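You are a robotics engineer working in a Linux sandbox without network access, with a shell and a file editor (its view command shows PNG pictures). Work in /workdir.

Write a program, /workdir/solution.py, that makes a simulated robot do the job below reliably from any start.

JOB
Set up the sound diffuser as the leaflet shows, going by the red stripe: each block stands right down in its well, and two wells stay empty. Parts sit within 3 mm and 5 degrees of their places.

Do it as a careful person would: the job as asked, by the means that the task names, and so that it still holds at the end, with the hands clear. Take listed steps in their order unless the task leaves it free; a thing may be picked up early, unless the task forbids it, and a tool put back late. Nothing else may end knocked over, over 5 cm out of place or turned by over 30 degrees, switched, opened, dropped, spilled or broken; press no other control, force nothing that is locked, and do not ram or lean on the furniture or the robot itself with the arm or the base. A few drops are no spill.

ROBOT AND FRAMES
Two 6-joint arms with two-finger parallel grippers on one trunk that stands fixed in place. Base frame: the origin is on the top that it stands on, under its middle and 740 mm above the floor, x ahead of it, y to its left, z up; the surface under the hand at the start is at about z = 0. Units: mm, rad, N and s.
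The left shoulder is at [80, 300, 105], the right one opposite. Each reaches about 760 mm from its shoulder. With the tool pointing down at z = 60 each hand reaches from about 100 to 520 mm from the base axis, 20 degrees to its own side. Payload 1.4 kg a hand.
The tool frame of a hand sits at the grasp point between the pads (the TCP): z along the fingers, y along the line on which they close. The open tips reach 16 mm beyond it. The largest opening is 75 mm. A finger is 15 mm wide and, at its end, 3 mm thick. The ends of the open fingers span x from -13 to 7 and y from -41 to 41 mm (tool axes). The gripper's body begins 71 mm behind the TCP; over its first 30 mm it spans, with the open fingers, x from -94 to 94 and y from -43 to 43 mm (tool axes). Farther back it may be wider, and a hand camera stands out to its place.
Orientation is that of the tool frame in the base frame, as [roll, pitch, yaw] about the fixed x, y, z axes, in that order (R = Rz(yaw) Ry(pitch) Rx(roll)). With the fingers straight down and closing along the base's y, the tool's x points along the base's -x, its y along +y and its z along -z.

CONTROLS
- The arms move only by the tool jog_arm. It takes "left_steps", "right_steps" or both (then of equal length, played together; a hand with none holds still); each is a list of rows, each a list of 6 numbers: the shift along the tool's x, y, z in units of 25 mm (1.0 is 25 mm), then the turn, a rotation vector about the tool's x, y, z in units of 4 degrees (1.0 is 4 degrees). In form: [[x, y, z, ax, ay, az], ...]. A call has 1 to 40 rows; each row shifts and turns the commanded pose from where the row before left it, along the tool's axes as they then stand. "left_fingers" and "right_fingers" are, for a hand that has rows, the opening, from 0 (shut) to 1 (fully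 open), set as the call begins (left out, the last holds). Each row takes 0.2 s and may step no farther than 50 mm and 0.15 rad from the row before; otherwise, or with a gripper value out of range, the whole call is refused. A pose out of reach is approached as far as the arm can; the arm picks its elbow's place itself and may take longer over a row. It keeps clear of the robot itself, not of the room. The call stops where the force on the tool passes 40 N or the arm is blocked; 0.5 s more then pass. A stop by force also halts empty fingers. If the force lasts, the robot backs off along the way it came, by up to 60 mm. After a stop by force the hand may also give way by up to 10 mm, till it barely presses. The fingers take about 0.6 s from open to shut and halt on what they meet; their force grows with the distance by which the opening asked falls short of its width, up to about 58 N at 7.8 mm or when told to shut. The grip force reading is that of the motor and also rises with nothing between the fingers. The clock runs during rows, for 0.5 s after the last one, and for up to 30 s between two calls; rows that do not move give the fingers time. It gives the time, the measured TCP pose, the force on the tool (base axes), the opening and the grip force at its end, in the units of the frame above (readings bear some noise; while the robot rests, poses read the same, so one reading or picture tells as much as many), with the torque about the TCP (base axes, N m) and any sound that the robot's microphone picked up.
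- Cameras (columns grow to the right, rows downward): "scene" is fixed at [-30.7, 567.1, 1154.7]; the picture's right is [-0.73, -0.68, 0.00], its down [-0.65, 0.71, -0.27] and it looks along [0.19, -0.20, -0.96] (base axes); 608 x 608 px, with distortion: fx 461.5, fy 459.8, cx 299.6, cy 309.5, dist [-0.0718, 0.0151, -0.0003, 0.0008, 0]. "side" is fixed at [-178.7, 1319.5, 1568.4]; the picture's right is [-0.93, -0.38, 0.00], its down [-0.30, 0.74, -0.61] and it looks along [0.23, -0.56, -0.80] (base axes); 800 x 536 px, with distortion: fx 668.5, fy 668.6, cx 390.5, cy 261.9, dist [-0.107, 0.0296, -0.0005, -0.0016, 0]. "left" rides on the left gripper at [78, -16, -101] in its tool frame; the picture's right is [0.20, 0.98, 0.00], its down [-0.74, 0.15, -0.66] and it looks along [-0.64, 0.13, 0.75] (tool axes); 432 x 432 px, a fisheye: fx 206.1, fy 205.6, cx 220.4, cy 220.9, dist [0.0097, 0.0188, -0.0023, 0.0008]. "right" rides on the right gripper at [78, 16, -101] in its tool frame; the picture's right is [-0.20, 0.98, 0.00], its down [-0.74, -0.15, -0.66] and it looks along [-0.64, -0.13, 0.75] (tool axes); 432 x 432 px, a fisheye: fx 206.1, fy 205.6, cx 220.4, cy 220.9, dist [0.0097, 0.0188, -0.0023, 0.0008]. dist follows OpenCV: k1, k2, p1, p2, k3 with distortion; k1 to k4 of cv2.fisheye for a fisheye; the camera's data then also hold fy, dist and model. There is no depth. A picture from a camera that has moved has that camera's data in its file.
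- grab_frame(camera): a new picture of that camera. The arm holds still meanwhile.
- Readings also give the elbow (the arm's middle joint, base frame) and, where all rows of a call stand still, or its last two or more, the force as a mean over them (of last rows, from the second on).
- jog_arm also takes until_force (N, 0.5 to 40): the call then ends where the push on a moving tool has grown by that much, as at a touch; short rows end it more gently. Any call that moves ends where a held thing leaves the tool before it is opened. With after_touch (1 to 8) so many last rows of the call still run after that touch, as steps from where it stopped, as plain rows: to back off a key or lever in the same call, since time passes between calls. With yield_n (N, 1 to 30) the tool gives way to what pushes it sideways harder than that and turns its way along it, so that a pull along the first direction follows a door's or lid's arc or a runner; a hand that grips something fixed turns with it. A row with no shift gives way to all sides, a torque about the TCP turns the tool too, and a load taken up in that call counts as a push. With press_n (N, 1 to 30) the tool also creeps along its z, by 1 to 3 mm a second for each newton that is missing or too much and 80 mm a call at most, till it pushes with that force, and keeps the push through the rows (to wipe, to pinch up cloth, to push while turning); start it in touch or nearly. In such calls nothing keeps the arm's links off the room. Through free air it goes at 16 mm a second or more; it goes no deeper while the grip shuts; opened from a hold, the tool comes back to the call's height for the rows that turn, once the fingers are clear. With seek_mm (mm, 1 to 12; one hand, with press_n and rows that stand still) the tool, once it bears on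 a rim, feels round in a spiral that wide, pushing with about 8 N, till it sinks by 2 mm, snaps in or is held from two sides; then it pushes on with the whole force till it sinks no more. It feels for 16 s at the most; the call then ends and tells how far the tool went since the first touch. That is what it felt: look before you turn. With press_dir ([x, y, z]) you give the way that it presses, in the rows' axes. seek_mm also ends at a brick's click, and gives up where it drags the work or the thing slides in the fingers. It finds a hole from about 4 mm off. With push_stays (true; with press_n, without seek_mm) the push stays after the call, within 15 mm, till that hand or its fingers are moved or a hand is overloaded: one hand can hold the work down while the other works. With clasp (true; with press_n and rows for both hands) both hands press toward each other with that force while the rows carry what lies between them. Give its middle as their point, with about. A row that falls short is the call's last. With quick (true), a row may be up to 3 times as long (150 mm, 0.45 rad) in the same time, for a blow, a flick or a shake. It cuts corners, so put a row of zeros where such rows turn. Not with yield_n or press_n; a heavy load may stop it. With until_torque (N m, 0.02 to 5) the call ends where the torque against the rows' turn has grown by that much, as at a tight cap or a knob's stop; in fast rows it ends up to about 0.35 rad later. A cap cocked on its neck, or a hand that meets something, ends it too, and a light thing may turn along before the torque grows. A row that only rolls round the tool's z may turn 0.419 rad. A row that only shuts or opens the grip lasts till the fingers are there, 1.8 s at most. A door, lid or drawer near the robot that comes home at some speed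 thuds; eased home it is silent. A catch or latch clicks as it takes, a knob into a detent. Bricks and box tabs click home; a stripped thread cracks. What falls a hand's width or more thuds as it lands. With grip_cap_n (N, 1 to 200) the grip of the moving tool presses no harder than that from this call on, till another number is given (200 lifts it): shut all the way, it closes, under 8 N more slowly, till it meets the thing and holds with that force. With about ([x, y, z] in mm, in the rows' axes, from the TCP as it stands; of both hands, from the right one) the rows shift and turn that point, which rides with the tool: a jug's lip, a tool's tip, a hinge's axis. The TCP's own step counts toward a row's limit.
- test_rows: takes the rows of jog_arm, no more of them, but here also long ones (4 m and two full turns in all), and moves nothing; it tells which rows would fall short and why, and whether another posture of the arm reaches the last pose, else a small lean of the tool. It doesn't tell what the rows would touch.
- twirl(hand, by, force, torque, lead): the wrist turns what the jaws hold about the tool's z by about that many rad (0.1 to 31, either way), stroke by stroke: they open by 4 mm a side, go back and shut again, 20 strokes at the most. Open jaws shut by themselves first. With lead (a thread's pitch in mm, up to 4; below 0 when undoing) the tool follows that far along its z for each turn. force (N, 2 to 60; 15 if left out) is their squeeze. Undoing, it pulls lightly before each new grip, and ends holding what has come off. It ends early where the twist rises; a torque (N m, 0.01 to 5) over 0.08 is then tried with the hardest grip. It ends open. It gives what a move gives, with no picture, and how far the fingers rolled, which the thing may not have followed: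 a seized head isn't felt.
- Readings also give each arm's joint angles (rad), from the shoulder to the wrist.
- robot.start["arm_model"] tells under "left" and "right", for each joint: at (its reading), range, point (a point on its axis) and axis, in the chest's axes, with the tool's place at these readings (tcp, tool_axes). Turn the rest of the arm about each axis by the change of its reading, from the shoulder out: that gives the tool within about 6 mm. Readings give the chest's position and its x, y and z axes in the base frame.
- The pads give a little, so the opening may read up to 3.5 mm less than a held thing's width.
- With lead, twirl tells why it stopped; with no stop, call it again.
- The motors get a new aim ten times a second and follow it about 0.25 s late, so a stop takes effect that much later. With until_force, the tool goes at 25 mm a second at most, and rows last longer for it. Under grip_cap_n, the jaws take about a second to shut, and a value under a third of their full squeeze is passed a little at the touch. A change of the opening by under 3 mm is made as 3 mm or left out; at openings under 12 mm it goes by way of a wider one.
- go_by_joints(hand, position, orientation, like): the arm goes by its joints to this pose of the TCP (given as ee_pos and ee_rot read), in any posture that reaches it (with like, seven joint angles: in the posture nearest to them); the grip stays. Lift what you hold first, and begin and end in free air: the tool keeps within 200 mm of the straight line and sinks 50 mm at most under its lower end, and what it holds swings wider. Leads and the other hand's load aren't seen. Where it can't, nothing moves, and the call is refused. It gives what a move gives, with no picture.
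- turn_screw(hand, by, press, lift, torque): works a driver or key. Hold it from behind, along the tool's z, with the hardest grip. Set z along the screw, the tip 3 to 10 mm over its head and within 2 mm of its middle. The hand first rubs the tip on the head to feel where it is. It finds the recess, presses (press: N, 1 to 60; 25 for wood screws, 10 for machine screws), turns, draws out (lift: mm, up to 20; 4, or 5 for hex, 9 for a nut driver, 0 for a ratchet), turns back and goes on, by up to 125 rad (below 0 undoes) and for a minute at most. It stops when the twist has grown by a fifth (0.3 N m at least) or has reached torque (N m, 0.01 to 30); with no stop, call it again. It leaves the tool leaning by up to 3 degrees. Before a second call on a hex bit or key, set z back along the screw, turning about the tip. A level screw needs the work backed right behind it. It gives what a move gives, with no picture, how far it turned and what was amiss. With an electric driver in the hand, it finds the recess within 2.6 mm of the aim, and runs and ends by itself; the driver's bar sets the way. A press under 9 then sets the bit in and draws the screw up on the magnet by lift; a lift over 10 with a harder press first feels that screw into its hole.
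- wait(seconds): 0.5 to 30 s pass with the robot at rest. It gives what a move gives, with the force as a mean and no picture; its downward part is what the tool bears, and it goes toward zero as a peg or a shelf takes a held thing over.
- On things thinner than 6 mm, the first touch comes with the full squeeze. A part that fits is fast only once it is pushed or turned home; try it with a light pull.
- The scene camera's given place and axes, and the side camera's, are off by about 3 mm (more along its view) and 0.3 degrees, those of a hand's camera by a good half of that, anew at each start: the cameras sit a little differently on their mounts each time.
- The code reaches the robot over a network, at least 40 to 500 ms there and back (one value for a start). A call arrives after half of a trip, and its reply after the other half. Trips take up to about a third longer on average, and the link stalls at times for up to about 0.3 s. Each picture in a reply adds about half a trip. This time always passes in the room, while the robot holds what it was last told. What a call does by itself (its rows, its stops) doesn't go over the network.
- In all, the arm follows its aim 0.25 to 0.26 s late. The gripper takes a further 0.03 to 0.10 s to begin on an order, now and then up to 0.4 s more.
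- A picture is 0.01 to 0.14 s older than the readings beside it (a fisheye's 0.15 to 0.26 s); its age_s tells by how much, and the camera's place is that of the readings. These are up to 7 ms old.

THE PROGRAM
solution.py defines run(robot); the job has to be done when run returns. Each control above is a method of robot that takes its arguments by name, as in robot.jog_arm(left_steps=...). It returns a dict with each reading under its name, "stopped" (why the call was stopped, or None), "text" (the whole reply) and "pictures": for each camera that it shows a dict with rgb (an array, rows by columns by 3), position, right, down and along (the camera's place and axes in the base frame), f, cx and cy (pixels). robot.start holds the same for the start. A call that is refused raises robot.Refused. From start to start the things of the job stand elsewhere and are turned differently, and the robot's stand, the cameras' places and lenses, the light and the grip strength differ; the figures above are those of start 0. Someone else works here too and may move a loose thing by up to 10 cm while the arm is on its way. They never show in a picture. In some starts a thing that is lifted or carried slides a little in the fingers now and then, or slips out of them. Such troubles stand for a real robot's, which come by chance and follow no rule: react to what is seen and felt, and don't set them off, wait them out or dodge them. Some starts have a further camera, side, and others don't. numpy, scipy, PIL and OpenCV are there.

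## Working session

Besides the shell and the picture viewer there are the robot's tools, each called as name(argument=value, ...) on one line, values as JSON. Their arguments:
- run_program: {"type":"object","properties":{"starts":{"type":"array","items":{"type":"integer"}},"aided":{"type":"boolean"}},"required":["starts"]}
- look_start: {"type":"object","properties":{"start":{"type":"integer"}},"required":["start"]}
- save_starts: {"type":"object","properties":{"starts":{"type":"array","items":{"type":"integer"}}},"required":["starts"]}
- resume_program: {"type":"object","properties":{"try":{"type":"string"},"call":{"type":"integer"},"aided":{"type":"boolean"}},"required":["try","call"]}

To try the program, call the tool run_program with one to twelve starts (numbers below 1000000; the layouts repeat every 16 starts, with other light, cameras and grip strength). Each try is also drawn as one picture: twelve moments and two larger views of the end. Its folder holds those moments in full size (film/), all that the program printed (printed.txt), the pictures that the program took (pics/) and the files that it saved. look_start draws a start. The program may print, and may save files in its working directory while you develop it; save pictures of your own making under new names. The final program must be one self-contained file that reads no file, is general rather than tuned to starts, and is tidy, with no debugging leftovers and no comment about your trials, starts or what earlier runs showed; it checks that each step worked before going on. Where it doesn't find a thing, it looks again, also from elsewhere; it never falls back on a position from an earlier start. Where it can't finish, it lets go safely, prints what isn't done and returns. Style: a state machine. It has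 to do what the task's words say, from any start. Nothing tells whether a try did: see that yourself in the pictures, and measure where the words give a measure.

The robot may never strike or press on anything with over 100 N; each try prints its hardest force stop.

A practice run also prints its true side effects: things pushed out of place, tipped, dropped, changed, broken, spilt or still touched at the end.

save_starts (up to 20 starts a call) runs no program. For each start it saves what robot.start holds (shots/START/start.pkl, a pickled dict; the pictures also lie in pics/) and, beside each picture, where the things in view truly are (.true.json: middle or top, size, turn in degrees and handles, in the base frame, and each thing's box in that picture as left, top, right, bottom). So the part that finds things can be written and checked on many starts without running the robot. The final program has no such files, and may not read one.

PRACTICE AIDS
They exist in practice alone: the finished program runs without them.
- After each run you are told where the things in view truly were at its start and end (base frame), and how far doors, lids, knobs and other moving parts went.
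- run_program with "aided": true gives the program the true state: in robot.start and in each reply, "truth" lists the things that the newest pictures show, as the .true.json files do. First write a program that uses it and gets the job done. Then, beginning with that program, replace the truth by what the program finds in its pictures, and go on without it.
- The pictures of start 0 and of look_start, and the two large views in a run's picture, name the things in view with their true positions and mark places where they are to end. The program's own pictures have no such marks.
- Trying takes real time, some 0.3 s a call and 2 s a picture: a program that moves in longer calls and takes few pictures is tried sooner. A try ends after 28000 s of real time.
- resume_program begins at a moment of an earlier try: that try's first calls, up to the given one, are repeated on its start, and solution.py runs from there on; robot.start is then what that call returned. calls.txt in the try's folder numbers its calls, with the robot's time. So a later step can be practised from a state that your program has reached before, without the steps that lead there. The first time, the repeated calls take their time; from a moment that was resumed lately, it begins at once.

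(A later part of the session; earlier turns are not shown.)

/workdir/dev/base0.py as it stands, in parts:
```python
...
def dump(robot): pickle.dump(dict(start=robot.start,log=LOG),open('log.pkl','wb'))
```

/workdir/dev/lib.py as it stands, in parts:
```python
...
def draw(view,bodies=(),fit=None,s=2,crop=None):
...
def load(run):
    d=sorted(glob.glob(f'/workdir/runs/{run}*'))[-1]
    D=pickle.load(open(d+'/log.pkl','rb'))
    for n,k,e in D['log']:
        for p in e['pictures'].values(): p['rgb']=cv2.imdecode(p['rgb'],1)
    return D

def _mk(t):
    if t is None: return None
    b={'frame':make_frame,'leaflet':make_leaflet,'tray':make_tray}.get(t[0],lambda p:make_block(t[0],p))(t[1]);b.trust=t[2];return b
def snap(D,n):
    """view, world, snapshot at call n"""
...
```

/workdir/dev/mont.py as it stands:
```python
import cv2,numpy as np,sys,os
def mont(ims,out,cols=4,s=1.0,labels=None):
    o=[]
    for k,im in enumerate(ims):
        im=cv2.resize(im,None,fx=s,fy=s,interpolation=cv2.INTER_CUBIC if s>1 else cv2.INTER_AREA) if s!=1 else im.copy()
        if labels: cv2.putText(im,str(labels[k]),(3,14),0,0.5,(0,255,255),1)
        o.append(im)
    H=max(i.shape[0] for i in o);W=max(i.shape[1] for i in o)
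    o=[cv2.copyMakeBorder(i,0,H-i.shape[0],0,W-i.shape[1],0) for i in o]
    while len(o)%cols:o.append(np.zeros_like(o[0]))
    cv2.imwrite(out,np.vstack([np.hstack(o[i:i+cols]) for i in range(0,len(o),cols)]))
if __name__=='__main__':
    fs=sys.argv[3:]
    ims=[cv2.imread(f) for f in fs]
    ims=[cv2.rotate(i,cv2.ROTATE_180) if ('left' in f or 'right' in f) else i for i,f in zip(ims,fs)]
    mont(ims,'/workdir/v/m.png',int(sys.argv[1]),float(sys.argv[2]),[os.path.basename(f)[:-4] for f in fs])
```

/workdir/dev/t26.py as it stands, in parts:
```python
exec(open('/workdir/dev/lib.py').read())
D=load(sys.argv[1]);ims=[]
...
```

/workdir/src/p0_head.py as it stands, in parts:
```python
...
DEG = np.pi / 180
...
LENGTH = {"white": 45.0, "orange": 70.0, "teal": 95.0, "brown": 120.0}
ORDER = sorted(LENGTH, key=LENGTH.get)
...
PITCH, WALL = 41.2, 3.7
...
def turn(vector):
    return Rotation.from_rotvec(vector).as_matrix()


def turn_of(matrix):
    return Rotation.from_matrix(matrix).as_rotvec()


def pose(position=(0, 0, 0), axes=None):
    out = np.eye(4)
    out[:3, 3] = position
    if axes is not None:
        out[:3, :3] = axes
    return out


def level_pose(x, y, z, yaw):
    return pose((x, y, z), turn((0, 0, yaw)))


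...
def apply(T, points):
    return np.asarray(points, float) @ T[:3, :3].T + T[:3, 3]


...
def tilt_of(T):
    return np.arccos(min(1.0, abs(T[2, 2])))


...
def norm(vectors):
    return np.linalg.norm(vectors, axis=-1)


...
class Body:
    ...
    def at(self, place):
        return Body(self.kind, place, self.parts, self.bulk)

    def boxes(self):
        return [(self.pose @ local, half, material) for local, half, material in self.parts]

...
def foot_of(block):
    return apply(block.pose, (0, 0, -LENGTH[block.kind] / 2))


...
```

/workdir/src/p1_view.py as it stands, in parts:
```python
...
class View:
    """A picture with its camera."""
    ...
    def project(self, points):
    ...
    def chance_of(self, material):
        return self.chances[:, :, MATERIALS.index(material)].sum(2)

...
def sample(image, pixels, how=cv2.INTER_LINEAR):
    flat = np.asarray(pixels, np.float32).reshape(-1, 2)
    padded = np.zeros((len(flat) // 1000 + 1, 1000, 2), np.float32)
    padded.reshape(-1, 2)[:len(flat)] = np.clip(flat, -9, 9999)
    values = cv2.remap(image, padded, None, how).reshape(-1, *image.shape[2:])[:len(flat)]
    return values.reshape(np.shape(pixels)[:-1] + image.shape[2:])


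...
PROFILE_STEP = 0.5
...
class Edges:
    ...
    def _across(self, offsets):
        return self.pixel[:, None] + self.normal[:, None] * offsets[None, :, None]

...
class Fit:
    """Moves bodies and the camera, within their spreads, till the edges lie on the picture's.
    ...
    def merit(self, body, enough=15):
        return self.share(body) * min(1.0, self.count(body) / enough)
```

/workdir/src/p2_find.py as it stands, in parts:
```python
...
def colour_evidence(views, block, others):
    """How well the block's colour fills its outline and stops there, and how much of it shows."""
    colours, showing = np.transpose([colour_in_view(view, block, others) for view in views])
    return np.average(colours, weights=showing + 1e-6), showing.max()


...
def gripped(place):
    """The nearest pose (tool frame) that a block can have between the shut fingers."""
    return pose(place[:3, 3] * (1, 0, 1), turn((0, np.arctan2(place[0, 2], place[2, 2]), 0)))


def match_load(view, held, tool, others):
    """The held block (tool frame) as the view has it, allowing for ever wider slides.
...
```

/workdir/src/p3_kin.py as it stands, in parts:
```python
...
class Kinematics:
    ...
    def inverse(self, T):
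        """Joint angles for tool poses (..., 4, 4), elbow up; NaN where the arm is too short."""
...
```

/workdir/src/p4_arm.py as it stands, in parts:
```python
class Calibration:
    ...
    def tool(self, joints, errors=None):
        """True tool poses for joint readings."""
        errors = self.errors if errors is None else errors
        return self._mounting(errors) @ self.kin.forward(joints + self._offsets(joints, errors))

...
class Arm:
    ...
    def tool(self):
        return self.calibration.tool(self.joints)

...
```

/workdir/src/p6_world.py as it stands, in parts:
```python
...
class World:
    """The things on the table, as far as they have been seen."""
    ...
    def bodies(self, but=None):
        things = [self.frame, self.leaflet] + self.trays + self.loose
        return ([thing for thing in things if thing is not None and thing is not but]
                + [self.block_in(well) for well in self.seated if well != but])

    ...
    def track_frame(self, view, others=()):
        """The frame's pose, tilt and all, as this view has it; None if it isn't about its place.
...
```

View /workdir/v/a.png

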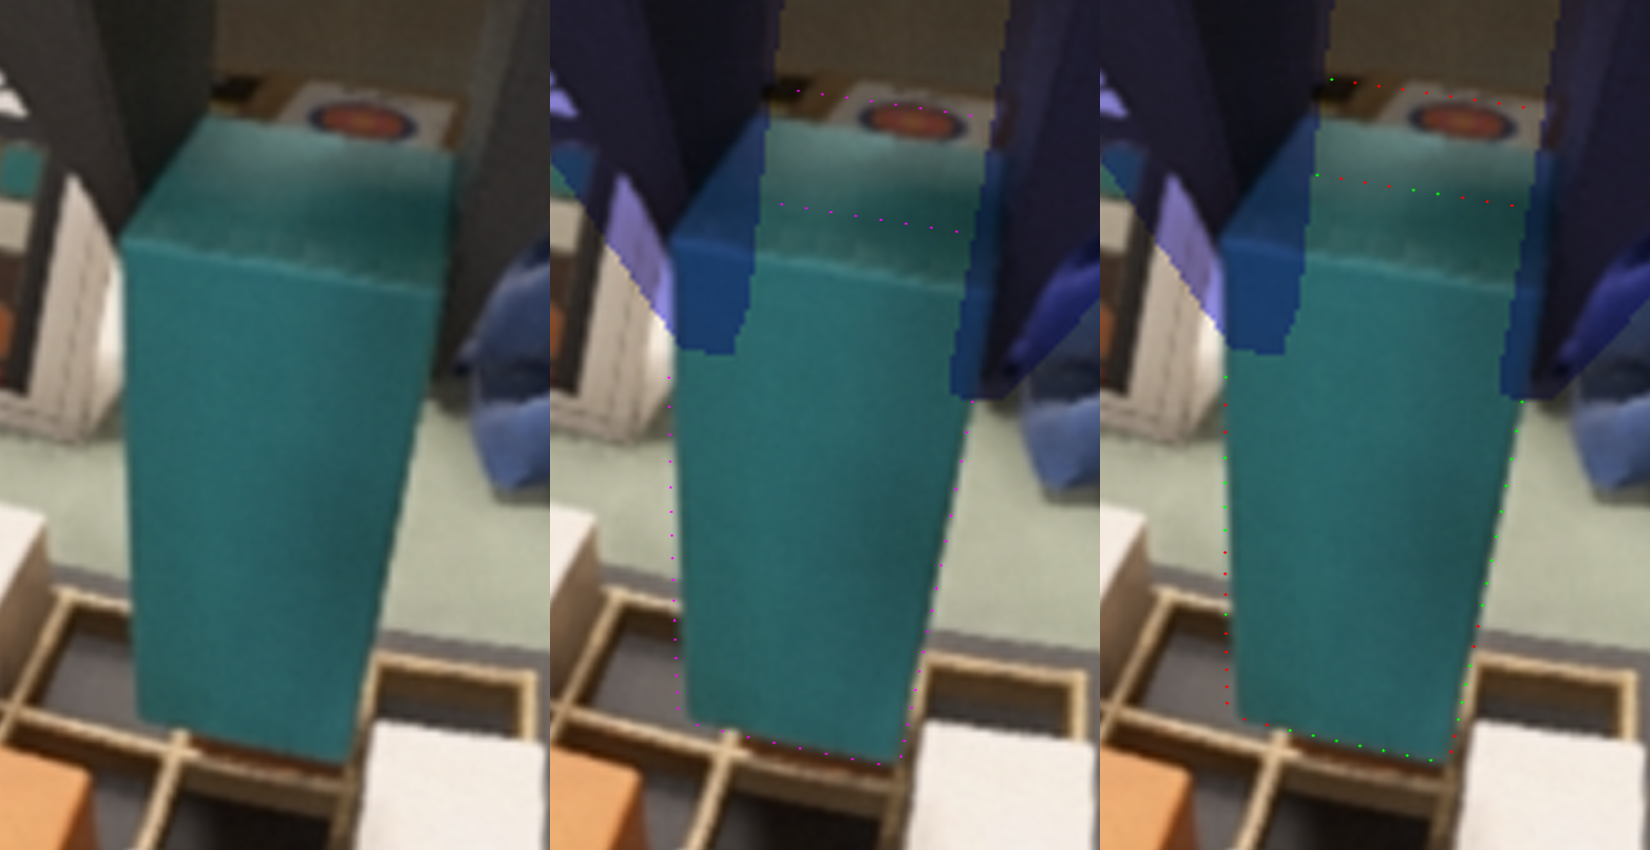

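```bash
cd /workdir && grep -H '   load' runs/01[789]*/log.txt runs/020*/log.txt | awk '{for(i=1;i<=NF;i++) if($i=="d") d=$(i+1); if(d>3) print}' | sed 's/runs.//;s/.log.txt//' | cut -c1-170; grep -c '   load' runs/01[789]*/log.txt runs/020*/log.txt | tr '\n' ' '
```

```text
017_start10:   load 71 [-0.1  0.  20.7] 0.1 -> [-0.9 -0.2 22.8] 5.1 d 4.7 trust 1.57 16/0.59 31/0.89 31/0.89
017_start10:   load 73 [-0.1  0.  20.7] 0.1 -> [-1.5 -0.1 24.2] 5.0 d 6.0 trust 1.58 20/0.57 32/0.94 32/0.94
017_start10:   load 75 [-1.5 -0.1 24.2] 5.0 -> [-2.9  0.6 27.1] 4.5 d 3.6 trust 1.45 21/0.62 23/0.68 25/0.76
017_start10:   load 147 [ 6.6 -0.1 15.8] -19.9 -> [ 6.6 -0.2 14.8] -34.7 d 8.4 trust 1.52 22/0.52 22/0.52 29/0.67
017_start10:   load 149 [ 6.6 -0.1 15.8] -19.9 -> [ 3.8 -0.  14.7] -19.4 d 3.3 trust 0.94 0/0.00 10/0.37 10/0.37
017_start10:   load 151 [ 6.6 -0.1 15.8] -19.9 -> [ 9.5 -0.2 18.7] -18.8 d 4.6 trust 1.39 12/0.29 21/0.62 14/0.44
017_start10:   load 155 [ 4.4 -0.5 14.8] -20.0 -> [ 6.6 -0.3  9.3] -21.0 d 6.5 trust 1.53 24/0.59 29/0.72 21/0.64
017_start10:   load 159 [ 4.   0.3 14.8] -19.1 -> [ 6.6 -0.3  9.7] -17.9 d 6.4 trust 1.65 24/0.60 34/0.85 35/0.85
017_start10:   load 163 [ 3.5  0.1 14.9] -18.2 -> [ 6.  -0.2 10.3] -17.2 d 5.8 trust 1.51 24/0.59 29/0.72 14/0.38
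017_start10:   load 165 [ 3.5  0.1 14.9] -18.2 -> [ 7.3  0.3 15.5] -18.5 d 4.0 trust 1.01 11/0.28 13/0.31 12/0.29
017_start10:   load 169 [ 3.9 -0.1 13.2] -17.5 -> [ 6.2 -0.2 10.2] -17.5 d 3.8 trust 1.59 27/0.68 32/0.80 26/0.65
017_start10:   load 171 [ 3.9 -0.1 13.2] -17.5 -> [ 7.   0.3 13.6] -15.3 d 4.3 trust 1.02 12/0.30 13/0.31 14/0.33
017_start10:   load 215 [ 1.8 -0.  21.1] 0.0 -> [ 2.7 -0.3 21. ] 3.4 d 3.2 trust 1.73 23/0.56 33/0.85 33/0.85
017_start2:   load 320 [14.8  0.  41.6] -19.7 -> [13.2 -0.  45.5] -19.1 d 4.8 trust 1.71 48/0.81 54/0.92 35/0.56
017_start2:   load 364 [19.6  0.5 51.8] -27.7 -> [24.  -0.2 48.5] -33.0 d 11.4 trust 1.72 48/0.73 59/0.87 55/0.87
017_start2:   load 365 [19.6  0.5 51.8] -27.7 -> [23.9 -0.2 48.6] -32.9 d 11.2 trust 1.73 50/0.76 55/0.87 55/0.87
017_start3:   load 117 [-2.5 -0.  20.7] -15.9 -> [ 0.3 -0.6 13.2] -13.6 d 9.1 trust 1.36 16/0.43 24/0.62 7/0.19
017_start3:   load 119 [-2.5 -0.  20.7] -15.9 -> [-3.3  0.2 15.7] -15.7 d 5.1 trust 1.62 16/0.44 30/0.81 26/0.70
017_start3:   load 121 [-2.5 -0.  20.7] -15.9 -> [-4.9 -0.6 19.2] -17.3 d 3.6 trust 1.48 24/0.67 26/0.70 18/0.55
017_start3:   load 123 [-2.5 -0.  20.7] -15.9 -> [-3.6  0.6 16.1] -15.6 d 4.8 trust 1.56 12/0.32 30/0.73 16/0.40
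017_start3:   load 144 [ 2.4 -0.  19.7] -4.1 -> [-0.4  0.4 14.8] -4.2 d 5.7 trust 1.70 16/0.37 36/0.88 37/0.90
017_start3:   load 146 [ 2.4 -0.  19.7] -4.1 -> [-0.5  0.4 15. ] -4.0 d 5.6 trust 1.65 14/0.33 35/0.83 36/0.86
017_start3:   load 221 [ 5.9  0.  30.9] -11.7 -> [ 5.8  0.3 34. ] -10.2 d 4.1 trust 1.54 26/0.52 34/0.69 34/0.69
017_start3:   load 223 [ 5.9  0.  30.9] -11.7 -> [ 5.5  0.3 34.2] -10.0 d 4.4 trust 1.64 32/0.64 39/0.80 39/0.80
017_start3:   load 273 [13.4 -0.2 42.5] -27.6 -> [15.5  0.3 36.9] -36.7 d 13.9 trust 1.44 22/0.37 40/0.66 44/0.72
017_start3:   load 275 [13.4 -0.2 42.5] -27.6 -> [14.8  0.4 38.4] -37.6 d 13.1 trust 1.46 25/0.43 40/0.66 42/0.69
017_start3:   load 277 [14.8  0.4 38.4] -37.6 -> [16.9  0.3 38.7] -32.6 d 6.5 trust 1.62 40/0.62 48/0.79 48/0.79
017_start3:   load 279 [14.8  0.4 38.4] -37.6 -> [16.9  0.3 38.9] -32.9 d 6.2 trust 1.65 43/0.70 49/0.80 49/0.80
017_start3:   load 439 [29.5  0.2 44.9] -30.7 -> [30.8 -0.1 48.2] -29.5 d 4.4 trust 1.61 44/0.62 55/0.80 56/0.81
017_start3:   load 440 [29.5  0.2 44.9] -30.7 -> [30.8 -0.1 48.2] -29.5 d 4.4 trust 1.61 44/0.62 55/0.80 55/0.80
017_start5:   load 50 [ 5.6 -0.  18.6] -16.1 -> [ 4.7  0.5 13.2] -16.7 d 5.7 trust 1.44 14/0.40 34/0.85 32/0.80
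017_start5:   load 52 [ 5.6 -0.  18.6] -16.1 -> [ 5.1  0.1 12.7] -15.8 d 6.0 trust 1.38 24/0.59 31/0.78 17/0.36
017_start5:   load 86 [ 6.  -0.  20.2] -16.3 -> [ 0.9  0.8 20.9] -17.1 d 5.6 trust 1.62 13/0.30 38/0.95 16/0.43
017_start5:   load 88 [ 6.  -0.  20.2] -16.3 -> [ 1.6  0.4 20.2] -13.5 d 5.8 trust 1.41 8/0.19 30/0.75 25/0.52
017_start5:   load 221 [ 8.4  0.  28.4] -19.5 -> [ 5.8  0.4 25.2] -19.1 d 4.4 trust 1.70 20/0.37 43/0.83 32/0.65
017_start5:   load 223 [ 8.4  0.  28.4] -19.5 -> [ 6.   0.2 24.6] -18.9 d 4.8 trust 1.71 24/0.44 44/0.85 44/0.85
017_start5:   load 282 [ 9.9 -0.  44.3] -11.9 -> [ 8.2 -0.3 42.6] -11.2 d 3.1 trust 1.58 30/0.70 33/0.79 33/0.79
017_start5:   load 283 [ 9.9 -0.  44.3] -11.9 -> [ 8.8 -0.6 41.3] -10.0 d 4.7 trust 1.68 30/0.59 34/0.81 34/0.81
017_start5:   load 301 [14.1 -0.  43.4] -19.9 -> [11.8 -0.5 42.8] -20.6 d 3.3 trust 1.70 54/0.90 56/0.92 56/0.92
017_start5:   load 327 [19.3  0.  42.4] -24.0 -> [19.1  1.5 48.9] -21.7 d 8.9 trust 1.70 46/0.82 45/0.83 41/0.77
017_start5:   load 331 [19.4  0.9 42.2] -24.9 -> [19.8  0.7 44.9] -23.8 d 3.7 trust 1.49 35/0.62 39/0.70 42/0.66
017_start5:   load 333 [19.4  0.9 42.2] -24.9 -> [17.6  0.9 41.5] -23.3 d 3.7 trust 1.46 39/0.71 35/0.51 36/0.57
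017_start5:   load 335 [19.4  0.9 42.2] -24.9 -> [18.   0.9 41.6] -22.9 d 3.6 trust 1.50 44/0.79 48/0.75 44/0.70
017_start5:   load 355 [22.2 -0.  54.1] -28.2 -> [20.2 -0.9 51.7] -27.8 d 4.1 trust 1.65 44/0.68 58/0.91 58/0.91
017_start5:   load 357 [22.2 -0.  54.1] -28.2 -> [20.2 -0.8 51.7] -27.7 d 4.1 trust 1.63 45/0.69 58/0.91 58/0.91
018_start11:   load 66 [-0.7 -0.  19.7] -0.0 -> [-2.2  0.1 20.9] -2.6 d 3.2 trust 1.74 32/0.86 36/0.97 28/0.76
018_start12:   load 114 [ 7.4 -0.  21.4] -16.3 -> [ 6.1 -0.8 18.7] -10.7 d 5.6 trust 1.39 13/0.30 25/0.58 29/0.69
018_start12:   load 116 [ 7.4 -0.  21.4] -16.3 -> [ 6.   0.1 21.1] -27.6 d 7.1 trust 1.42 21/0.49 24/0.71 25/0.71
018_start12:   load 118 [ 7.4 -0.  21.4] -16.3 -> [ 3.7  0.4 21. ] -16.4 d 3.8 trust 1.61 13/0.31 36/0.92 36/0.92
018_start12:   load 120 [ 7.4 -0.  21.4] -16.3 -> [ 4.   0.5 21.3] -17.1 d 3.9 trust 1.47 7/0.21 25/0.78 27/0.82
018_start12:   load 238 [ 4.   0.  30.6] -7.7 -> [ 3.4 -0.1 35. ] -7.4 d 4.6 trust 1.61 31/0.63 36/0.75 36/0.75
018_start12:   load 240 [ 4.   0.  30.6] -7.7 -> [ 3.3 -0.1 35.1] -7.5 d 4.7 trust 1.63 34/0.69 37/0.77 37/0.77
018_start9:   load 177 [ 1.7 -0.  22. ] -3.9 -> [ 0.8 -0.4 26.2] 0.0 d 6.5 trust 1.67 24/0.59 34/0.81 34/0.83
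018_start9:   load 179 [ 1.7 -0.  22. ] -3.9 -> [ 1.1 -0.6 26. ] -0.2 d 6.0 trust 1.56 24/0.55 23/0.70 24/0.73
018_start9:   load 232 [10.6 -0.  31.2] -19.8 -> [ 8.5 -0.2 31. ] -21.1 d 3.4 trust 1.79 53/0.95 55/0.98 55/0.96
018_start9:   load 233 [10.6 -0.  31.2] -19.8 -> [ 8.5 -0.2 31. ] -21.0 d 3.4 trust 1.78 52/0.93 53/0.95 53/0.93
019_start14:   load 202 [10.3 -0.  30.3] -19.6 -> [ 9.8 -0.4 31.5] -21.6 d 3.1 trust 1.56 38/0.68 39/0.70 34/0.62
019_start14:   load 204 [10.3 -0.  30.3] -19.6 -> [ 8.9 -0.2 31.7] -20.9 d 3.2 trust 1.74 48/0.86 48/0.86 48/0.86
019_start16:   load 115 [-0.5 -0.  19.4] -0.0 -> [-0.6 -0.8 17.3] -2.2 d 3.1 trust 1.28 17/0.49 21/0.60 22/0.58
019_start17:   load 97 [ 0.3 -0.  23.8] -16.1 -> [-2.9 -0.2 18.8] -15.7 d 6.2 trust 1.43 19/0.47 29/0.76 27/0.59
019_start17:   load 101 [-0.2  0.  23.8] -15.9 -> [-4.1  0.2 21.5] -16.9 d 5.1 trust 1.36 19/0.47 25/0.68 14/0.31
019_start17:   load 103 [-0.2  0.  23.8] -15.9 -> [-4.5  0.1 22.3] -17.4 d 5.3 trust 1.51 18/0.46 32/0.86 24/0.50
019_start18:   load 66 [ 2.  -0.  20.3] -4.1 -> [ 1.4 -0.8 35.5] 16.5 d 22.8 trust 1.42 17/0.46 19/0.51 20/0.67
020_start19:   load 129 [ 1.1 -0.  19.6] 0.0 -> [-0.8 -0.3 23.6] 4.6 d 6.5 trust 1.30 19/0.51 22/0.61 22/0.61
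020_start19:   load 131 [ 1.1 -0.  19.6] 0.0 -> [-0.9  0.7 24.1] 4.7 d 7.1 trust 1.29 12/0.34 22/0.59 14/0.36
020_start19:   load 326 [14.5  0.  30.7] -24.3 -> [12.6  0.  30.5] -27.6 d 4.8 trust 1.39 24/0.41 30/0.50 30/0.50
020_start20:   load 274 [10.  -0.  28.5] -19.9 -> [ 7.8 -0.3 30.9] -20.8 d 4.1 trust 1.73 36/0.62 47/0.84 38/0.67
020_start21:   load 302 [-4.7 -0.  26.8] 8.3 -> [-7.2  0.2 34.5] 11.1 d 9.3 trust 1.68 22/0.61 25/0.69 29/0.83
020_start21:   load 304 [-4.7 -0.  26.8] 8.3 -> [-6.2 -0.2 32.3] 11.5 d 7.2 trust 1.69 22/0.59 25/0.68 31/0.86
020_start22:   load 251 [11.3 -0.  30.9] -20.1 -> [ 9.  -0.3 29.6] -20.6 d 3.1 trust 1.53 36/0.67 42/0.75 33/0.60
020_start22:   load 253 [11.3 -0.  30.9] -20.1 -> [ 9.3 -0.9 29.7] -21.3 d 3.5 trust 1.66 49/0.83 42/0.74 42/0.74
020_start22:   load 464 [-4.5  0.   6.7] -55.1 -> [15.2 -0.4 22.5] -54.8 d 25.4 trust 1.69 26/0.67 26/0.67 49/0.78
020_start22:   load 466 [-4.5  0.   6.7] -55.1 -> [14.8 -0.4 22.7] -55.3 d 25.2 trust 1.66 26/0.67 26/0.67 49/0.78
runs/017_start10/log.txt:31 runs/017_start2/log.txt:37 runs/017_start3/log.txt:42 runs/017_start5/log.txt:39 runs/018_start11/log.txt:20 runs/018_start12/log.txt:24 runs/018_start6/log.txt:19 runs/018_start7/log.txt:18 runs/018_start8/log.txt:17 runs/018_start9/log.txt:22 runs/019_start13/log.txt:0 runs/019_start14/log.txt:12 runs/019_start15/log.txt:0 runs/019_start16/log.txt:9 runs/019_start17/log.txt:11 runs/019_start18/log.txt:12 runs/020_start19/log.txt:23 runs/020_start20/log.txt:20 runs/020_start21/log.txt:20 runs/020_start22/log.txt:25 
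```

```bash
cd /workdir && cat > dev/t27.py <<'E'
exec(open('/workdir/dev/lib.py').read())
# collect gauge views
out=[]
for r in sorted(glob.glob('/workdir/runs/01[789]_*')+glob.glob('/workdir/runs/02*')):
    r=os.path.basename(r)
    try: D=load(r)
    except Exception as e: print(r,e);continue
    ns=[s['n'] for s in D.get('snaps',[]) if 'gauge' in s['by']]
    for s in D.get('snaps',[]): 
        if s['whole']: D['tab',s['n']]=None
    for n in ns:
        v,w,s=snap(D,n)
        pic=dict(D['log'][n-1][2]['pictures']['left'])
        out.append(dict(run=r,n=n,pic=pic,pose=v.pose,usable=v.usable,light=v.light,tool=s['tool'],held=(s['held'].kind,s['held'].pose,0),bodies=[(b.kind,b.pose,0) for b in w.bodies()],truth=D['log'][n-1][2].get('truth'),seated=len(w.seated)))
    print(r,len(ns))
pickle.dump(out,open('/workdir/dev/loads.pkl','wb'))
E
python3 dev/t27.py; ls -la dev/loads.pkl
cat >> dev/lib.py <<'E'
def load_case(c):
    v=View(c['pic']);v.pose=c['pose'];v.usable=c['usable'].copy();v.light=c['light']
    return v,_mk(c['held']),c['tool'],list(map(_mk,c['bodies']))
E
cat > dev/t28.py <<'E'
exec(open('/workdir/dev/lib.py').read())
C=pickle.load(open('/workdir/dev/loads.pkl','rb'));rng=np.random.default_rng(1);rows=[]
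for kind in ('white','brown'):
    cs=[c for c in C if c['held'][0]==kind];a=[];b=[]
    for i in rng.choice(len(cs),9,replace=False):
        v,h,t,B=load_case(cs[i]);ch=v.chance_of(kind);v.usable[:]=1
        a.append(draw(v,s=2,crop=(175,90,275,260)))
        b.append(np.repeat(cv2.resize(np.uint8(255*np.clip(ch[90:260,175:275],0,1)),None,fx=2,fy=2)[::-1,::-1,None],3,2))
    rows+=[np.hstack(a),np.hstack(b)]
cv2.imwrite('/workdir/v/a.png',np.vstack(rows))
E
python3 dev/t28.py
```

```text
017_start10 31
017_start2 37
017_start3 42
017_start5 39
018_start11 20
018_start12 24
018_start6 19
018_start7 18
018_start8 17
018_start9 22
019_start13 0
019_start14 12
019_start15 0
019_start16 9
019_start17 11
019_start18 12
020_start19 23
020_start20 20
020_start21 20
020_start22 25
-rw-r--r-- 1 agent agent 302164919 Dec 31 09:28 dev/loads.pkl
```

View /workdir/v/a.png

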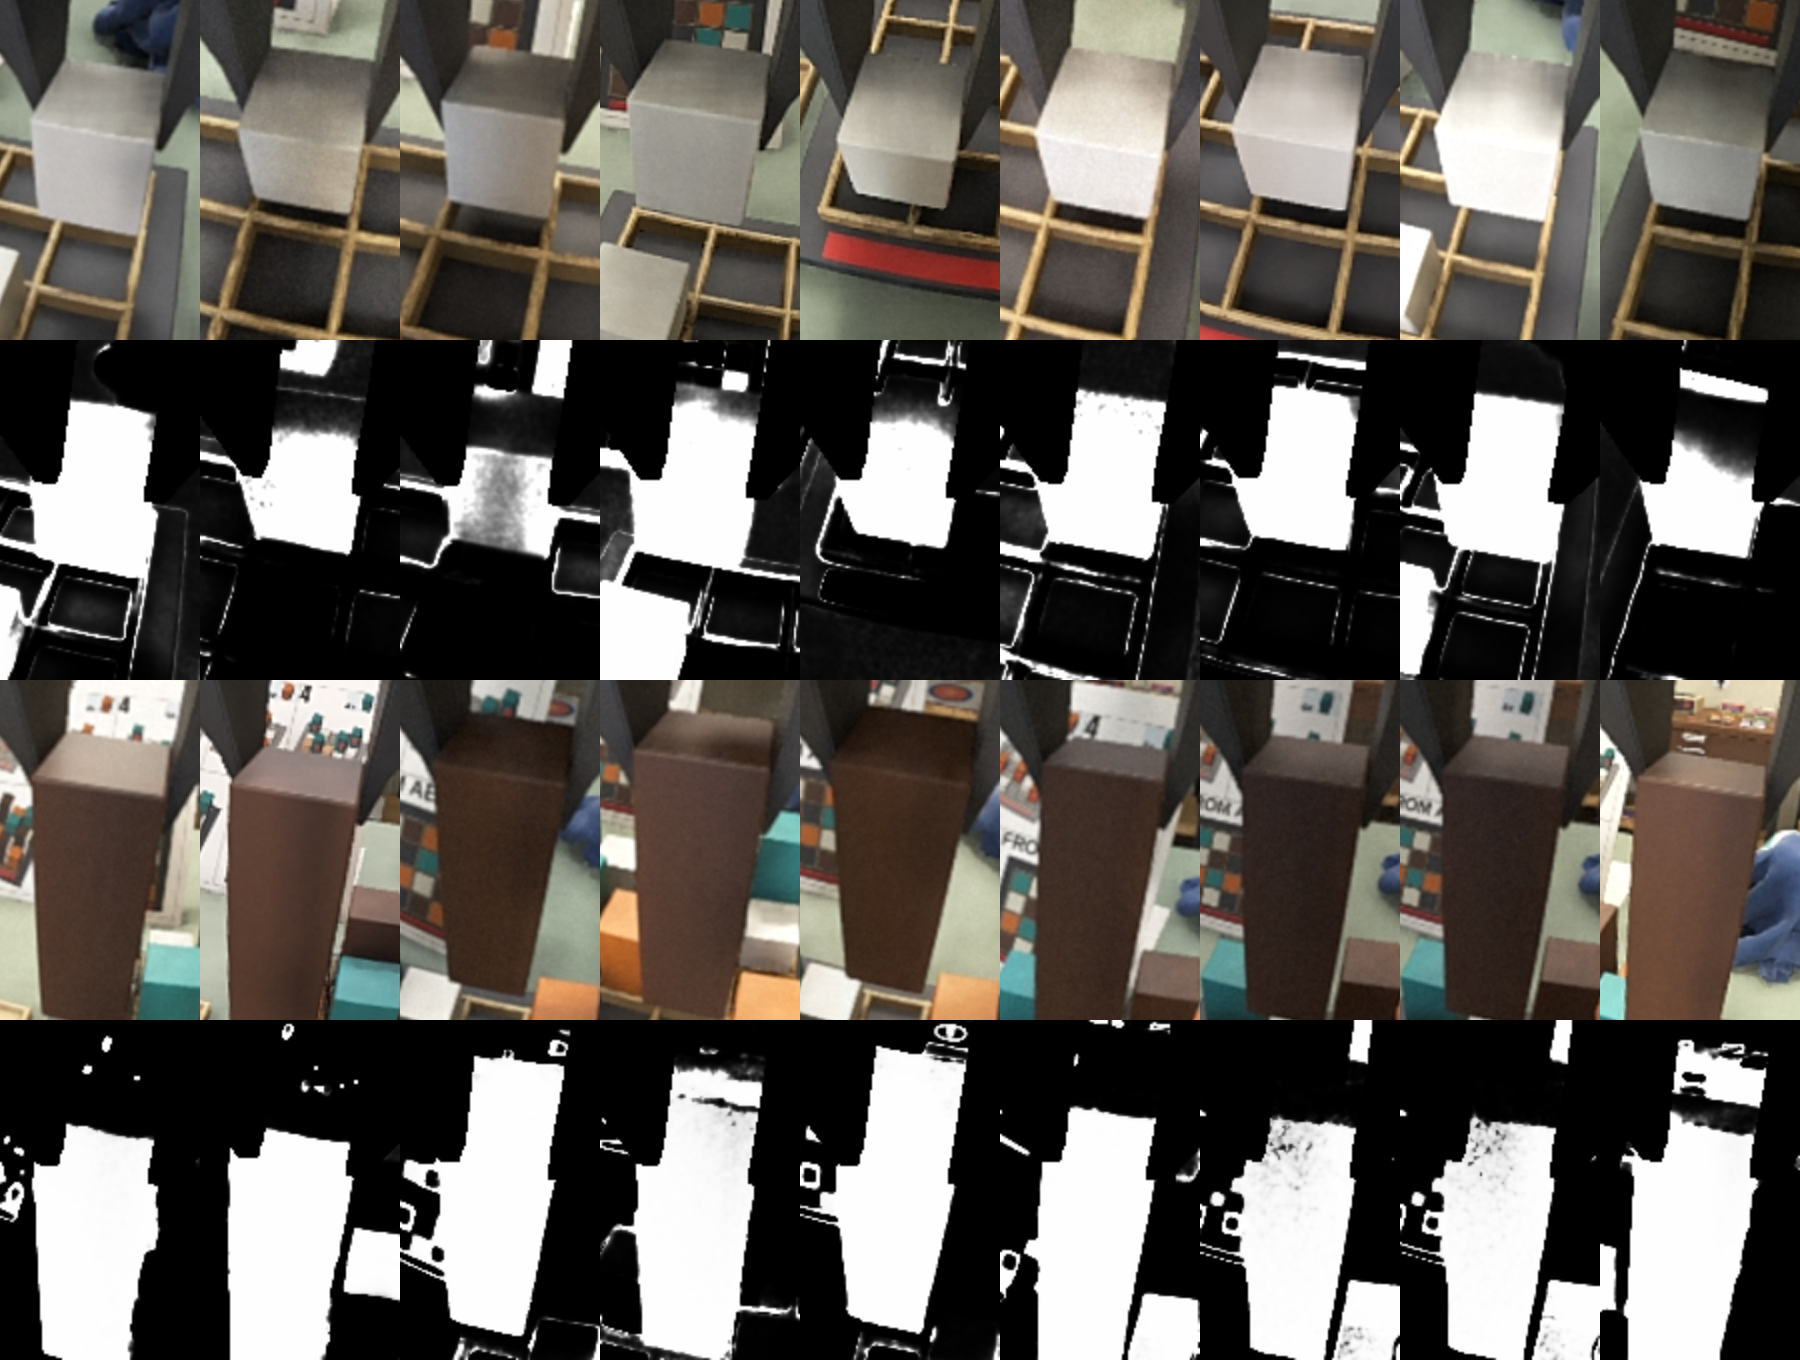

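```bash
cd /workdir && cat > dev/t29.py <<'E'
exec(open('/workdir/dev/lib.py').read())
C=pickle.load(open('/workdir/dev/loads.pkl','rb'))
P=dict(k=1.0,win=11,gap=5,noise=0.02,pitch=0.8,margin=0.1,col=1.0)
for a in sys.argv[2:]: P[a.split('=')[0]]=float(a.split('=')[1])
E0=Edges
class Outline(Edges):
    def _correlate(self, view, scene, learn, steps):
        inward=((view.project(scene.boxes[0][0][:3,3])-self.pixel)*self.normal).sum(1)>0
        W,G=int(P['win']),int(P['gap']);pad=W+G
        pixels=self._across(np.arange(-steps-pad,steps+pad+1)*PROFILE_STEP)
        along=self.normal[:,None,::-1]*(1,-1)
        seen=np.sqrt(np.mean([sample(view.rgb,pixels+k*along) for k in range(-2,3)],0)+5)
        slope=norm(ndimage.gaussian_filter1d(seen,1.2,1,order=1))
        rough=ndimage.maximum_filter1d(slope,W,1)
        rough=np.where(inward[:,None],np.roll(rough,-G-W//2,1),np.roll(rough,G+W//2,1))
        shows=ndimage.minimum_filter1d(view.shows(pixels),9,1)
        self.match=(shows*slope/(slope+P['k']*(rough+P['noise'])))[:,pad:-pad]
        self.contrast+=10
def new(view,held,tool,others):
    global Edges
    Edges=Outline
    axes, best = np.kron(np.eye(2), tool[:3, :3]), None
    for slide in (0.8, 4, 12):
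        load, reach = held.at(tool @ gripped(held.pose)), 2 + 3 * slide
        doubt = np.diag(np.square([slide, 0.6, slide, 0.3 * DEG, P['pitch'] * slide * DEG, 0.5 * DEG]))
        fit = Fit([view], [(load, axes @ doubt @ axes.T)], others, reaches=(reach, 3, 2), search=int(60 * reach))
        trust = fit.merit(load) + P['col']*(colour_evidence([view], load, others)[0] if P['col'] else 0)
        if best is None or trust > best.trust + P['margin']:
            best = held.at(inverse(tool) @ load.pose)
            best.trust = trust;best.fit=fit
    Edges=E0
    return best
def one(i):
    c=C[i];v,h,t,B=load_case(c);rng=np.random.default_rng(i)
    f=new if sys.argv[1]=='new' else match_load
    r=[f(v,h,t,B)]
    for k in range(2):
        a=rng.uniform(0,6.28);d=rng.uniform(3,9)
        r.append(f(v,h.at(pose((d*np.cos(a),0,d*np.sin(a)),turn((0,rng.normal()*2*DEG,0)))@h.pose),t,B))
    return [np.r_[apply(inverse(h.pose),foot_of(x))+(0,0,LENGTH[h.kind]/2),turn_of((inverse(h.pose)@x.pose)[:3,:3])[1]/DEG,x.trust] for x in r]
if __name__=='__main__' and sys.argv[1] in('new','old'):
    import multiprocessing as mp
    idx=list(range(0,len(C),2))
    with mp.Pool(2) as p: R=np.array(p.map(one,idx))
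    pickle.dump((idx,R),open(f'/tmp/{sys.argv[1]}.pkl','wb'))
    for kind in ORDER:
        m=np.array([C[i]['held'][0]==kind for i in idx]);r=R[m]
        e=(r[:,1:,:4]-r[:,:1,:4]).reshape(-1,4)
        print(kind,m.sum(),'first: med',np.median(r[:,0],0),'>2.5:',(np.abs(r[:,0,0])>2.5).sum(),'| perturbed: med',np.median(e,0),'mad',np.median(np.abs(e),0),'x>2.5: %.2f  any>5: %.2f'%((np.abs(e[:,0])>2.5).mean(),(norm(e[:,:3])>5).mean()))
E
time python3 dev/t29.py old; time python3 dev/t29.py new
```

```text
white 67 first: med [ 0.33 -0.09  0.37  0.26  1.45] >2.5: 12 | perturbed: med [ 0.09 -0.01 -0.1  -0.13] mad [0.92 0.11 1.18 1.33] x>2.5: 0.25  any>5: 0.24
orange 40 first: med [ 0.38 -0.12  0.2   0.48  1.6 ] >2.5: 2 | perturbed: med [ 0.12  0.02  0.02 -0.22] mad [0.38 0.15 0.83 0.53] x>2.5: 0.07  any>5: 0.10
teal 45 first: med [ 0.28 -0.03 -0.04  0.2   1.54] >2.5: 3 | perturbed: med [ 0.32  0.08 -0.26  0.04] mad [0.71 0.08 0.62 0.51] x>2.5: 0.18  any>5: 0.19
brown 49 first: med [ 0.09 -0.05  0.18 -0.01  1.58] >2.5: 2 | perturbed: med [ 0.01 -0.    0.04 -0.01] mad [0.27 0.09 0.45 0.18] x>2.5: 0.13  any>5: 0.12
white 67 first: med [ 1.15  0.23 -0.21 -0.85  1.58] >2.5: 17 | perturbed: med [ 0.15  0.03 -0.12 -0.01] mad [0.23 0.04 0.21 0.15] x>2.5: 0.01  any>5: 0.01
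orange 40 first: med [ 2.15  0.15 -0.73 -1.02  1.76] >2.5: 12 | perturbed: med [ 0.44  0.04 -0.33 -0.02] mad [0.5  0.06 0.44 0.07] x>2.5: 0.01  any>5: 0.01
teal 45 first: med [ 2.49  0.32 -0.95 -0.77  1.77] >2.5: 22 | perturbed: med [ 0.44  0.06 -0.34  0.01] mad [0.56 0.06 0.35 0.09] x>2.5: 0.06  any>5: 0.00
brown 49 first: med [ 1.26  0.02 -0.25 -0.28  1.71] >2.5: 9 | perturbed: med [ 0.31  0.06 -0.28  0.1 ] mad [0.32 0.06 0.32 0.14] x>2.5: 0.02  any>5: 0.01
real	1m29.905s
user	2m51.833s
sys	0m1.175s

real	0m48.815s
user	1m31.952s
sys	0m1.186s
```

```bash
cd /workdir && python3 - <<'E'
s=open('dev/t29.py').read()
s=s.replace("seen=np.sqrt(np.mean([sample(view.rgb,pixels+k*along) for k in range(-2,3)],0)+5)","seen=np.mean([sample(view.rgb,pixels+k*along) for k in range(-2,3)],0)")
s=s.replace("self.match=(shows*slope/(slope+P['k']*(rough+P['noise'])))[:,pad:-pad]","mx=lambda a:ndimage.maximum_filter1d(a,5,1)\n        self.match=(shows*mx(slope/(slope+P['k']*(rough+P['noise'])))*slope/(mx(slope)+1e-6))[:,pad:-pad]").replace("noise=0.02","noise=0.3")
open('dev/t29.py','w').write(s)
E
python3 dev/t29.py new;python3 dev/t29.py new col=0 margin=0.07
```

```text
white 67 first: med [ 0.5   0.08  0.19 -0.92  1.61] >2.5: 15 | perturbed: med [ 0.07  0.02 -0.08 -0.  ] mad [0.14 0.04 0.2  0.22] x>2.5: 0.01  any>5: 0.01
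orange 40 first: med [ 0.97 -0.    0.06 -0.88  1.79] >2.5: 2 | perturbed: med [ 0.09  0.01  0.02 -0.11] mad [0.2  0.04 0.22 0.21] x>2.5: 0.00  any>5: 0.00
teal 45 first: med [ 1.   -0.02 -0.2  -0.68  1.8 ] >2.5: 8 | perturbed: med [ 0.07  0.01  0.01 -0.03] mad [0.16 0.03 0.2  0.05] x>2.5: 0.00  any>5: 0.00
brown 49 first: med [ 0.3  -0.07  0.17 -0.01  1.71] >2.5: 3 | perturbed: med [ 0.02  0.    0.01 -0.01] mad [0.1  0.03 0.13 0.1 ] x>2.5: 0.00  any>5: 0.01
white 67 first: med [ 0.5   0.08  0.19 -0.92  0.93] >2.5: 16 | perturbed: med [ 0.07  0.01 -0.04 -0.02] mad [0.13 0.03 0.17 0.17] x>2.5: 0.01  any>5: 0.01
orange 40 first: med [ 0.97 -0.    0.06 -0.88  0.95] >2.5: 2 | perturbed: med [ 0.09  0.01  0.02 -0.11] mad [0.19 0.04 0.22 0.2 ] x>2.5: 0.00  any>5: 0.00
teal 45 first: med [ 1.   -0.02 -0.04 -0.68  0.97] >2.5: 8 | perturbed: med [ 0.06  0.01  0.02 -0.03] mad [0.13 0.03 0.17 0.05] x>2.5: 0.00  any>5: 0.00
brown 49 first: med [ 0.3  -0.07  0.17 -0.01  0.93] >2.5: 3 | perturbed: med [ 0.02  0.    0.03 -0.02] mad [0.09 0.03 0.12 0.09] x>2.5: 0.00  any>5: 0.01
```

```bash
cd /workdir && cat > dev/t30.py <<'E'
import sys;sys.argv[1:1]=['x']
exec(open('/workdir/dev/t29.py').read())
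P.update(col=0,margin=0.07)
def single(view,held,tool,others,slide,pitch):
    global Edges
    Edges=Outline
    axes= np.kron(np.eye(2), tool[:3, :3])
    load, reach = held.at(tool @ gripped(held.pose)), 2 + 4 * slide
    doubt = np.diag(np.square([slide, 0.6, slide, 0.3 * DEG, pitch * DEG, 0.5 * DEG]))
    fit = Fit([view], [(load, axes @ doubt @ axes.T)], others, reaches=(reach, 3, 2), search=int(60 * reach))
    Edges=E0
    best = held.at(inverse(tool) @ load.pose);best.trust=fit.merit(load)
    return best
def one(i):
    c=C[i];v,h,t,B=load_case(c)
    if not c['truth']: return
    w=World();w.frame=B[0];w.trays=[b for b in B if b.kind=='tray']
    for b in B[len(B)-c['seated']:]:
        l=apply(inverse(w.frame.pose),b.centre);well=(round(l[0]/PITCH+1.5),round(2-l[1]/PITCH));w.plan[well]=b.kind;w.seated.append(well)
    rs=[h,match_load(v,h,t,B),new(v,h,t,B),single(v,h,t,B,7,5),single(v,h,t,B,7,2.5)]
    F=w.track_frame(v,[rs[2].at(t@rs[2].pose)])
    fr=[x for x in c['truth'] if 'frame' in x['name']]
    if F is None or not fr: return
    TF=level_pose(*fr[0]['centre'][:2],0,(fr[0]['yaw']+90)*DEG)
    est=[TF@inverse(F)@t@r.pose for r in rs]
    tr=min(c['truth'],key=lambda x:norm(x['centre']-est[2][:3,3]))
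    if norm(tr['centre']-est[2][:3,3])>30: return
    return i,[np.r_[e[:3,:3].T@(e[:3,3]-tr['centre']),tilt_of(e)/DEG-tr['tilt'],r.trust] for e,r in zip(est,rs)]
import multiprocessing as mp
with mp.Pool(2) as p: R=[r for r in p.map(one,range(len(C))) if r]
idx=[r[0] for r in R];R=np.array([r[1] for r in R])
for kind in ORDER:
    m=np.array([C[i]['held'][0]==kind for i in idx]);r=R[m];print(kind,m.sum())
    for k,n in enumerate(['prior','old','new','s7,5','s7,2.5']): print('  ',n,'med',np.median(r[:,k],0),'rms',np.sqrt(np.mean(r[:,k,:4]**2,0)),'max',np.abs(r[:,k,:4]).max(0),'mintrust',r[:,k,4].min().round(2))
for i,r in zip(idx,R):
    if np.abs(r[2:,:3]).max()>3 or r[2:,4].min()<0.75: print(i,C[i]['run'],C[i]['n'],C[i]['held'][0],*r[2:])
E
time python3 dev/t30.py
```

```text
white 135
   prior med [ 0.7   0.22 -2.18 -0.57  0.  ] rms [2.29 0.5  3.49 1.37] max [6.53 1.86 8.84 4.67] mintrust 0.0
   old med [ 1.44  0.2  -1.82  0.32  1.42] rms [2.37 0.54 3.3  2.96] max [ 7.15  1.67 16.84 20.61] mintrust 0.91
   new med [ 1.21  0.36 -1.98  0.61  0.93] rms [1.44 0.58 2.03 1.  ] max [2.86 1.59 3.16 2.44] mintrust 0.57
   s7,5 med [ 1.44  0.43 -2.09  0.91  0.93] rms [1.57 0.62 2.16 1.15] max [2.8  1.66 3.67 2.47] mintrust 0.63
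   s7,2.5 med [ 1.44  0.43 -2.09  0.88  0.93] rms [1.57 0.62 2.16 1.1 ] max [2.96 1.66 3.68 2.43] mintrust 0.63
orange 78
   prior med [ 0.45  0.02 -1.2  -0.61  0.  ] rms [1.17 0.34 2.11 1.09] max [3.84 1.28 7.02 3.78] mintrust 0.0
   old med [ 1.16 -0.07 -0.97  0.14  1.61] rms [1.4  0.41 1.41 0.82] max [3.02 1.   3.35 2.8 ] mintrust 1.33
   new med [ 1.    0.05 -1.33  0.12  0.95] rms [1.13 0.36 1.39 0.58] max [2.15 1.3  2.47 1.7 ] mintrust 0.8
   s7,5 med [ 0.98  0.06 -1.37  0.22  0.95] rms [1.13 0.37 1.43 0.65] max [2.01 1.33 2.67 1.72] mintrust 0.73
   s7,2.5 med [ 0.99  0.06 -1.38  0.21  0.95] rms [1.14 0.37 1.45 0.64] max [2.01 1.33 2.7  1.65] mintrust 0.73
teal 88
   prior med [ 0.99  0.2  -0.86 -0.43  0.  ] rms [1.66 0.83 2.27 1.66] max [6.08 1.77 4.75 5.36] mintrust 0.0
   old med [ 1.73  0.25 -0.99 -0.06  1.53] rms [1.91 0.72 1.88 1.47] max [3.54 1.52 5.26 4.86] mintrust 1.3
   new med [ 1.24  0.13 -0.94  0.06  0.98] rms [1.44 0.69 1.14 0.64] max [2.79 1.53 2.83 1.51] mintrust 0.83
   s7,5 med [ 1.27  0.15 -0.93  0.18  0.98] rms [1.49 0.7  1.09 0.69] max [3.23 1.53 2.21 1.57] mintrust 0.69
   s7,2.5 med [ 1.28  0.15 -0.93  0.15  0.98] rms [1.48 0.7  1.1  0.67] max [3.22 1.52 2.23 1.55] mintrust 0.69
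brown 38
   prior med [ 0.22 -0.24 -0.37 -0.35  0.  ] rms [0.9  0.69 1.53 0.72] max [2.8  1.5  4.84 1.5 ] mintrust 0.0
   old med [ 0.57 -0.16 -0.07  0.09  1.57] rms [1.04 0.59 1.04 0.47] max [3.16 1.57 3.33 1.49] mintrust 1.24
   new med [ 0.67  0.02  0.02 -0.06  0.95] rms [0.89 0.59 0.71 0.44] max [1.65 1.54 1.36 0.85] mintrust 0.77
   s7,5 med [0.68 0.05 0.17 0.06 0.94] rms [0.95 0.6  0.74 0.44] max [1.93 1.62 1.49 0.92] mintrust 0.77
   s7,2.5 med [0.71 0.05 0.14 0.04 0.94] rms [0.96 0.6  0.73 0.43] max [1.91 1.62 1.47 0.9 ] mintrust 0.77
6 017_start10 96 white [ 1.91  0.9  -3.11  1.36  0.92] [ 1.85  0.88 -3.02  1.41  0.92] [ 1.88  0.89 -3.08  1.34  0.92]
7 017_start10 113 white [ 1.14  0.18 -2.29  0.45  0.85] [ 1.94  0.51 -3.16  0.91  0.82] [ 1.89  0.47 -3.11  0.88  0.82]
35 017_start2 116 white [ 1.25  0.77 -1.91  0.16  0.67] [ 1.54  0.82 -2.36  0.81  0.72] [ 1.52  0.82 -2.32  0.75  0.72]
40 017_start2 211 teal [ 1.92  0.89 -2.39 -0.28  0.83] [1.97 0.86 1.37 0.42 0.69] [1.89 0.84 1.35 0.28 0.69]
70 017_start3 83 white [ 1.82 -0.57 -3.16  0.26  1.  ] [ 1.31 -0.69 -2.21  0.91  1.  ] [ 1.31 -0.69 -2.22  0.88  1.  ]
153 018_start11 88 white [ 2.63  0.04 -3.02  1.27  0.86] [ 2.67  0.05 -3.07  1.32  0.89] [ 2.63  0.04 -3.03  1.24  0.89]
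154 018_start11 105 white [ 1.25 -0.03 -2.21  0.01  0.85] [ 1.95  0.18 -3.07  0.35  0.9 ] [ 1.97  0.18 -3.1   0.3   0.9 ]
213 018_start7 87 white [ 1.69 -0.47 -3.1   1.16  0.91] [ 1.72 -0.47 -3.14  1.21  0.91] [ 1.69 -0.47 -3.11  1.13  0.91]
214 018_start7 103 white [ 1.77  0.56 -3.08  0.61  0.91] [ 1.8   0.57 -3.12  0.65  0.91] [ 1.79  0.57 -3.1   0.6   0.91]
216 018_start7 138 white [ 0.21 -0.3   0.63  0.01  0.73] [ 2.19  0.52 -1.37  1.42  0.78] [ 2.13  0.51 -1.29  1.3   0.78]
231 018_start8 68 white [ 0.57  0.25 -1.16  0.51  0.7 ] [ 0.22  0.14 -0.34  0.91  0.71] [ 0.17  0.13 -0.22  0.84  0.69]
269 019_start14 50 white [ 0.54  0.11 -2.46 -0.63  0.78] [ 1.31  0.24 -3.16  0.35  0.8 ] [ 1.17  0.19 -3.02  0.03  0.78]
285 019_start16 115 white [ 1.29  0.38 -3.15  0.98  0.91] [ 1.64  0.55 -3.67  1.03  0.94] [ 1.64  0.55 -3.68  1.03  0.94]
303 019_start18 68 white [ 1.94  0.1  -1.84  0.32  0.73] [ 1.96  0.1  -1.86  0.36  0.73] [ 1.94  0.1  -1.85  0.28  0.73]
304 019_start18 70 white [ 1.11  1.12 -0.95 -1.73  0.57] [ 2.06  1.34 -3.07 -1.19  0.63] [ 2.11  1.35 -3.09 -1.36  0.63]
337 020_start20 91 white [ 1.8   0.98 -2.46  0.53  0.97] [ 2.63  1.14 -3.48  1.08  0.97] [ 2.62  1.14 -3.47  1.05  0.97]
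362 020_start21 225 orange [ 1.15  0.7  -1.16  0.24  0.8 ] [ 0.96  0.61 -1.75  0.81  0.73] [ 0.97  0.62 -1.78  0.79  0.73]
368 020_start21 369 teal [ 2.79  0.03 -0.79 -0.25  0.86] [ 3.23  0.12 -0.75  0.17  0.86] [ 3.22  0.12 -0.75  0.15  0.86]
379 020_start22 126 white [ 0.27  1.1  -2.87  0.7   1.  ] [ 0.47  1.14 -3.14  0.73  1.  ] [ 0.48  1.14 -3.15  0.73  1.  ]
real	2m42.801s
user	5m15.206s
sys	0m2.405s
```

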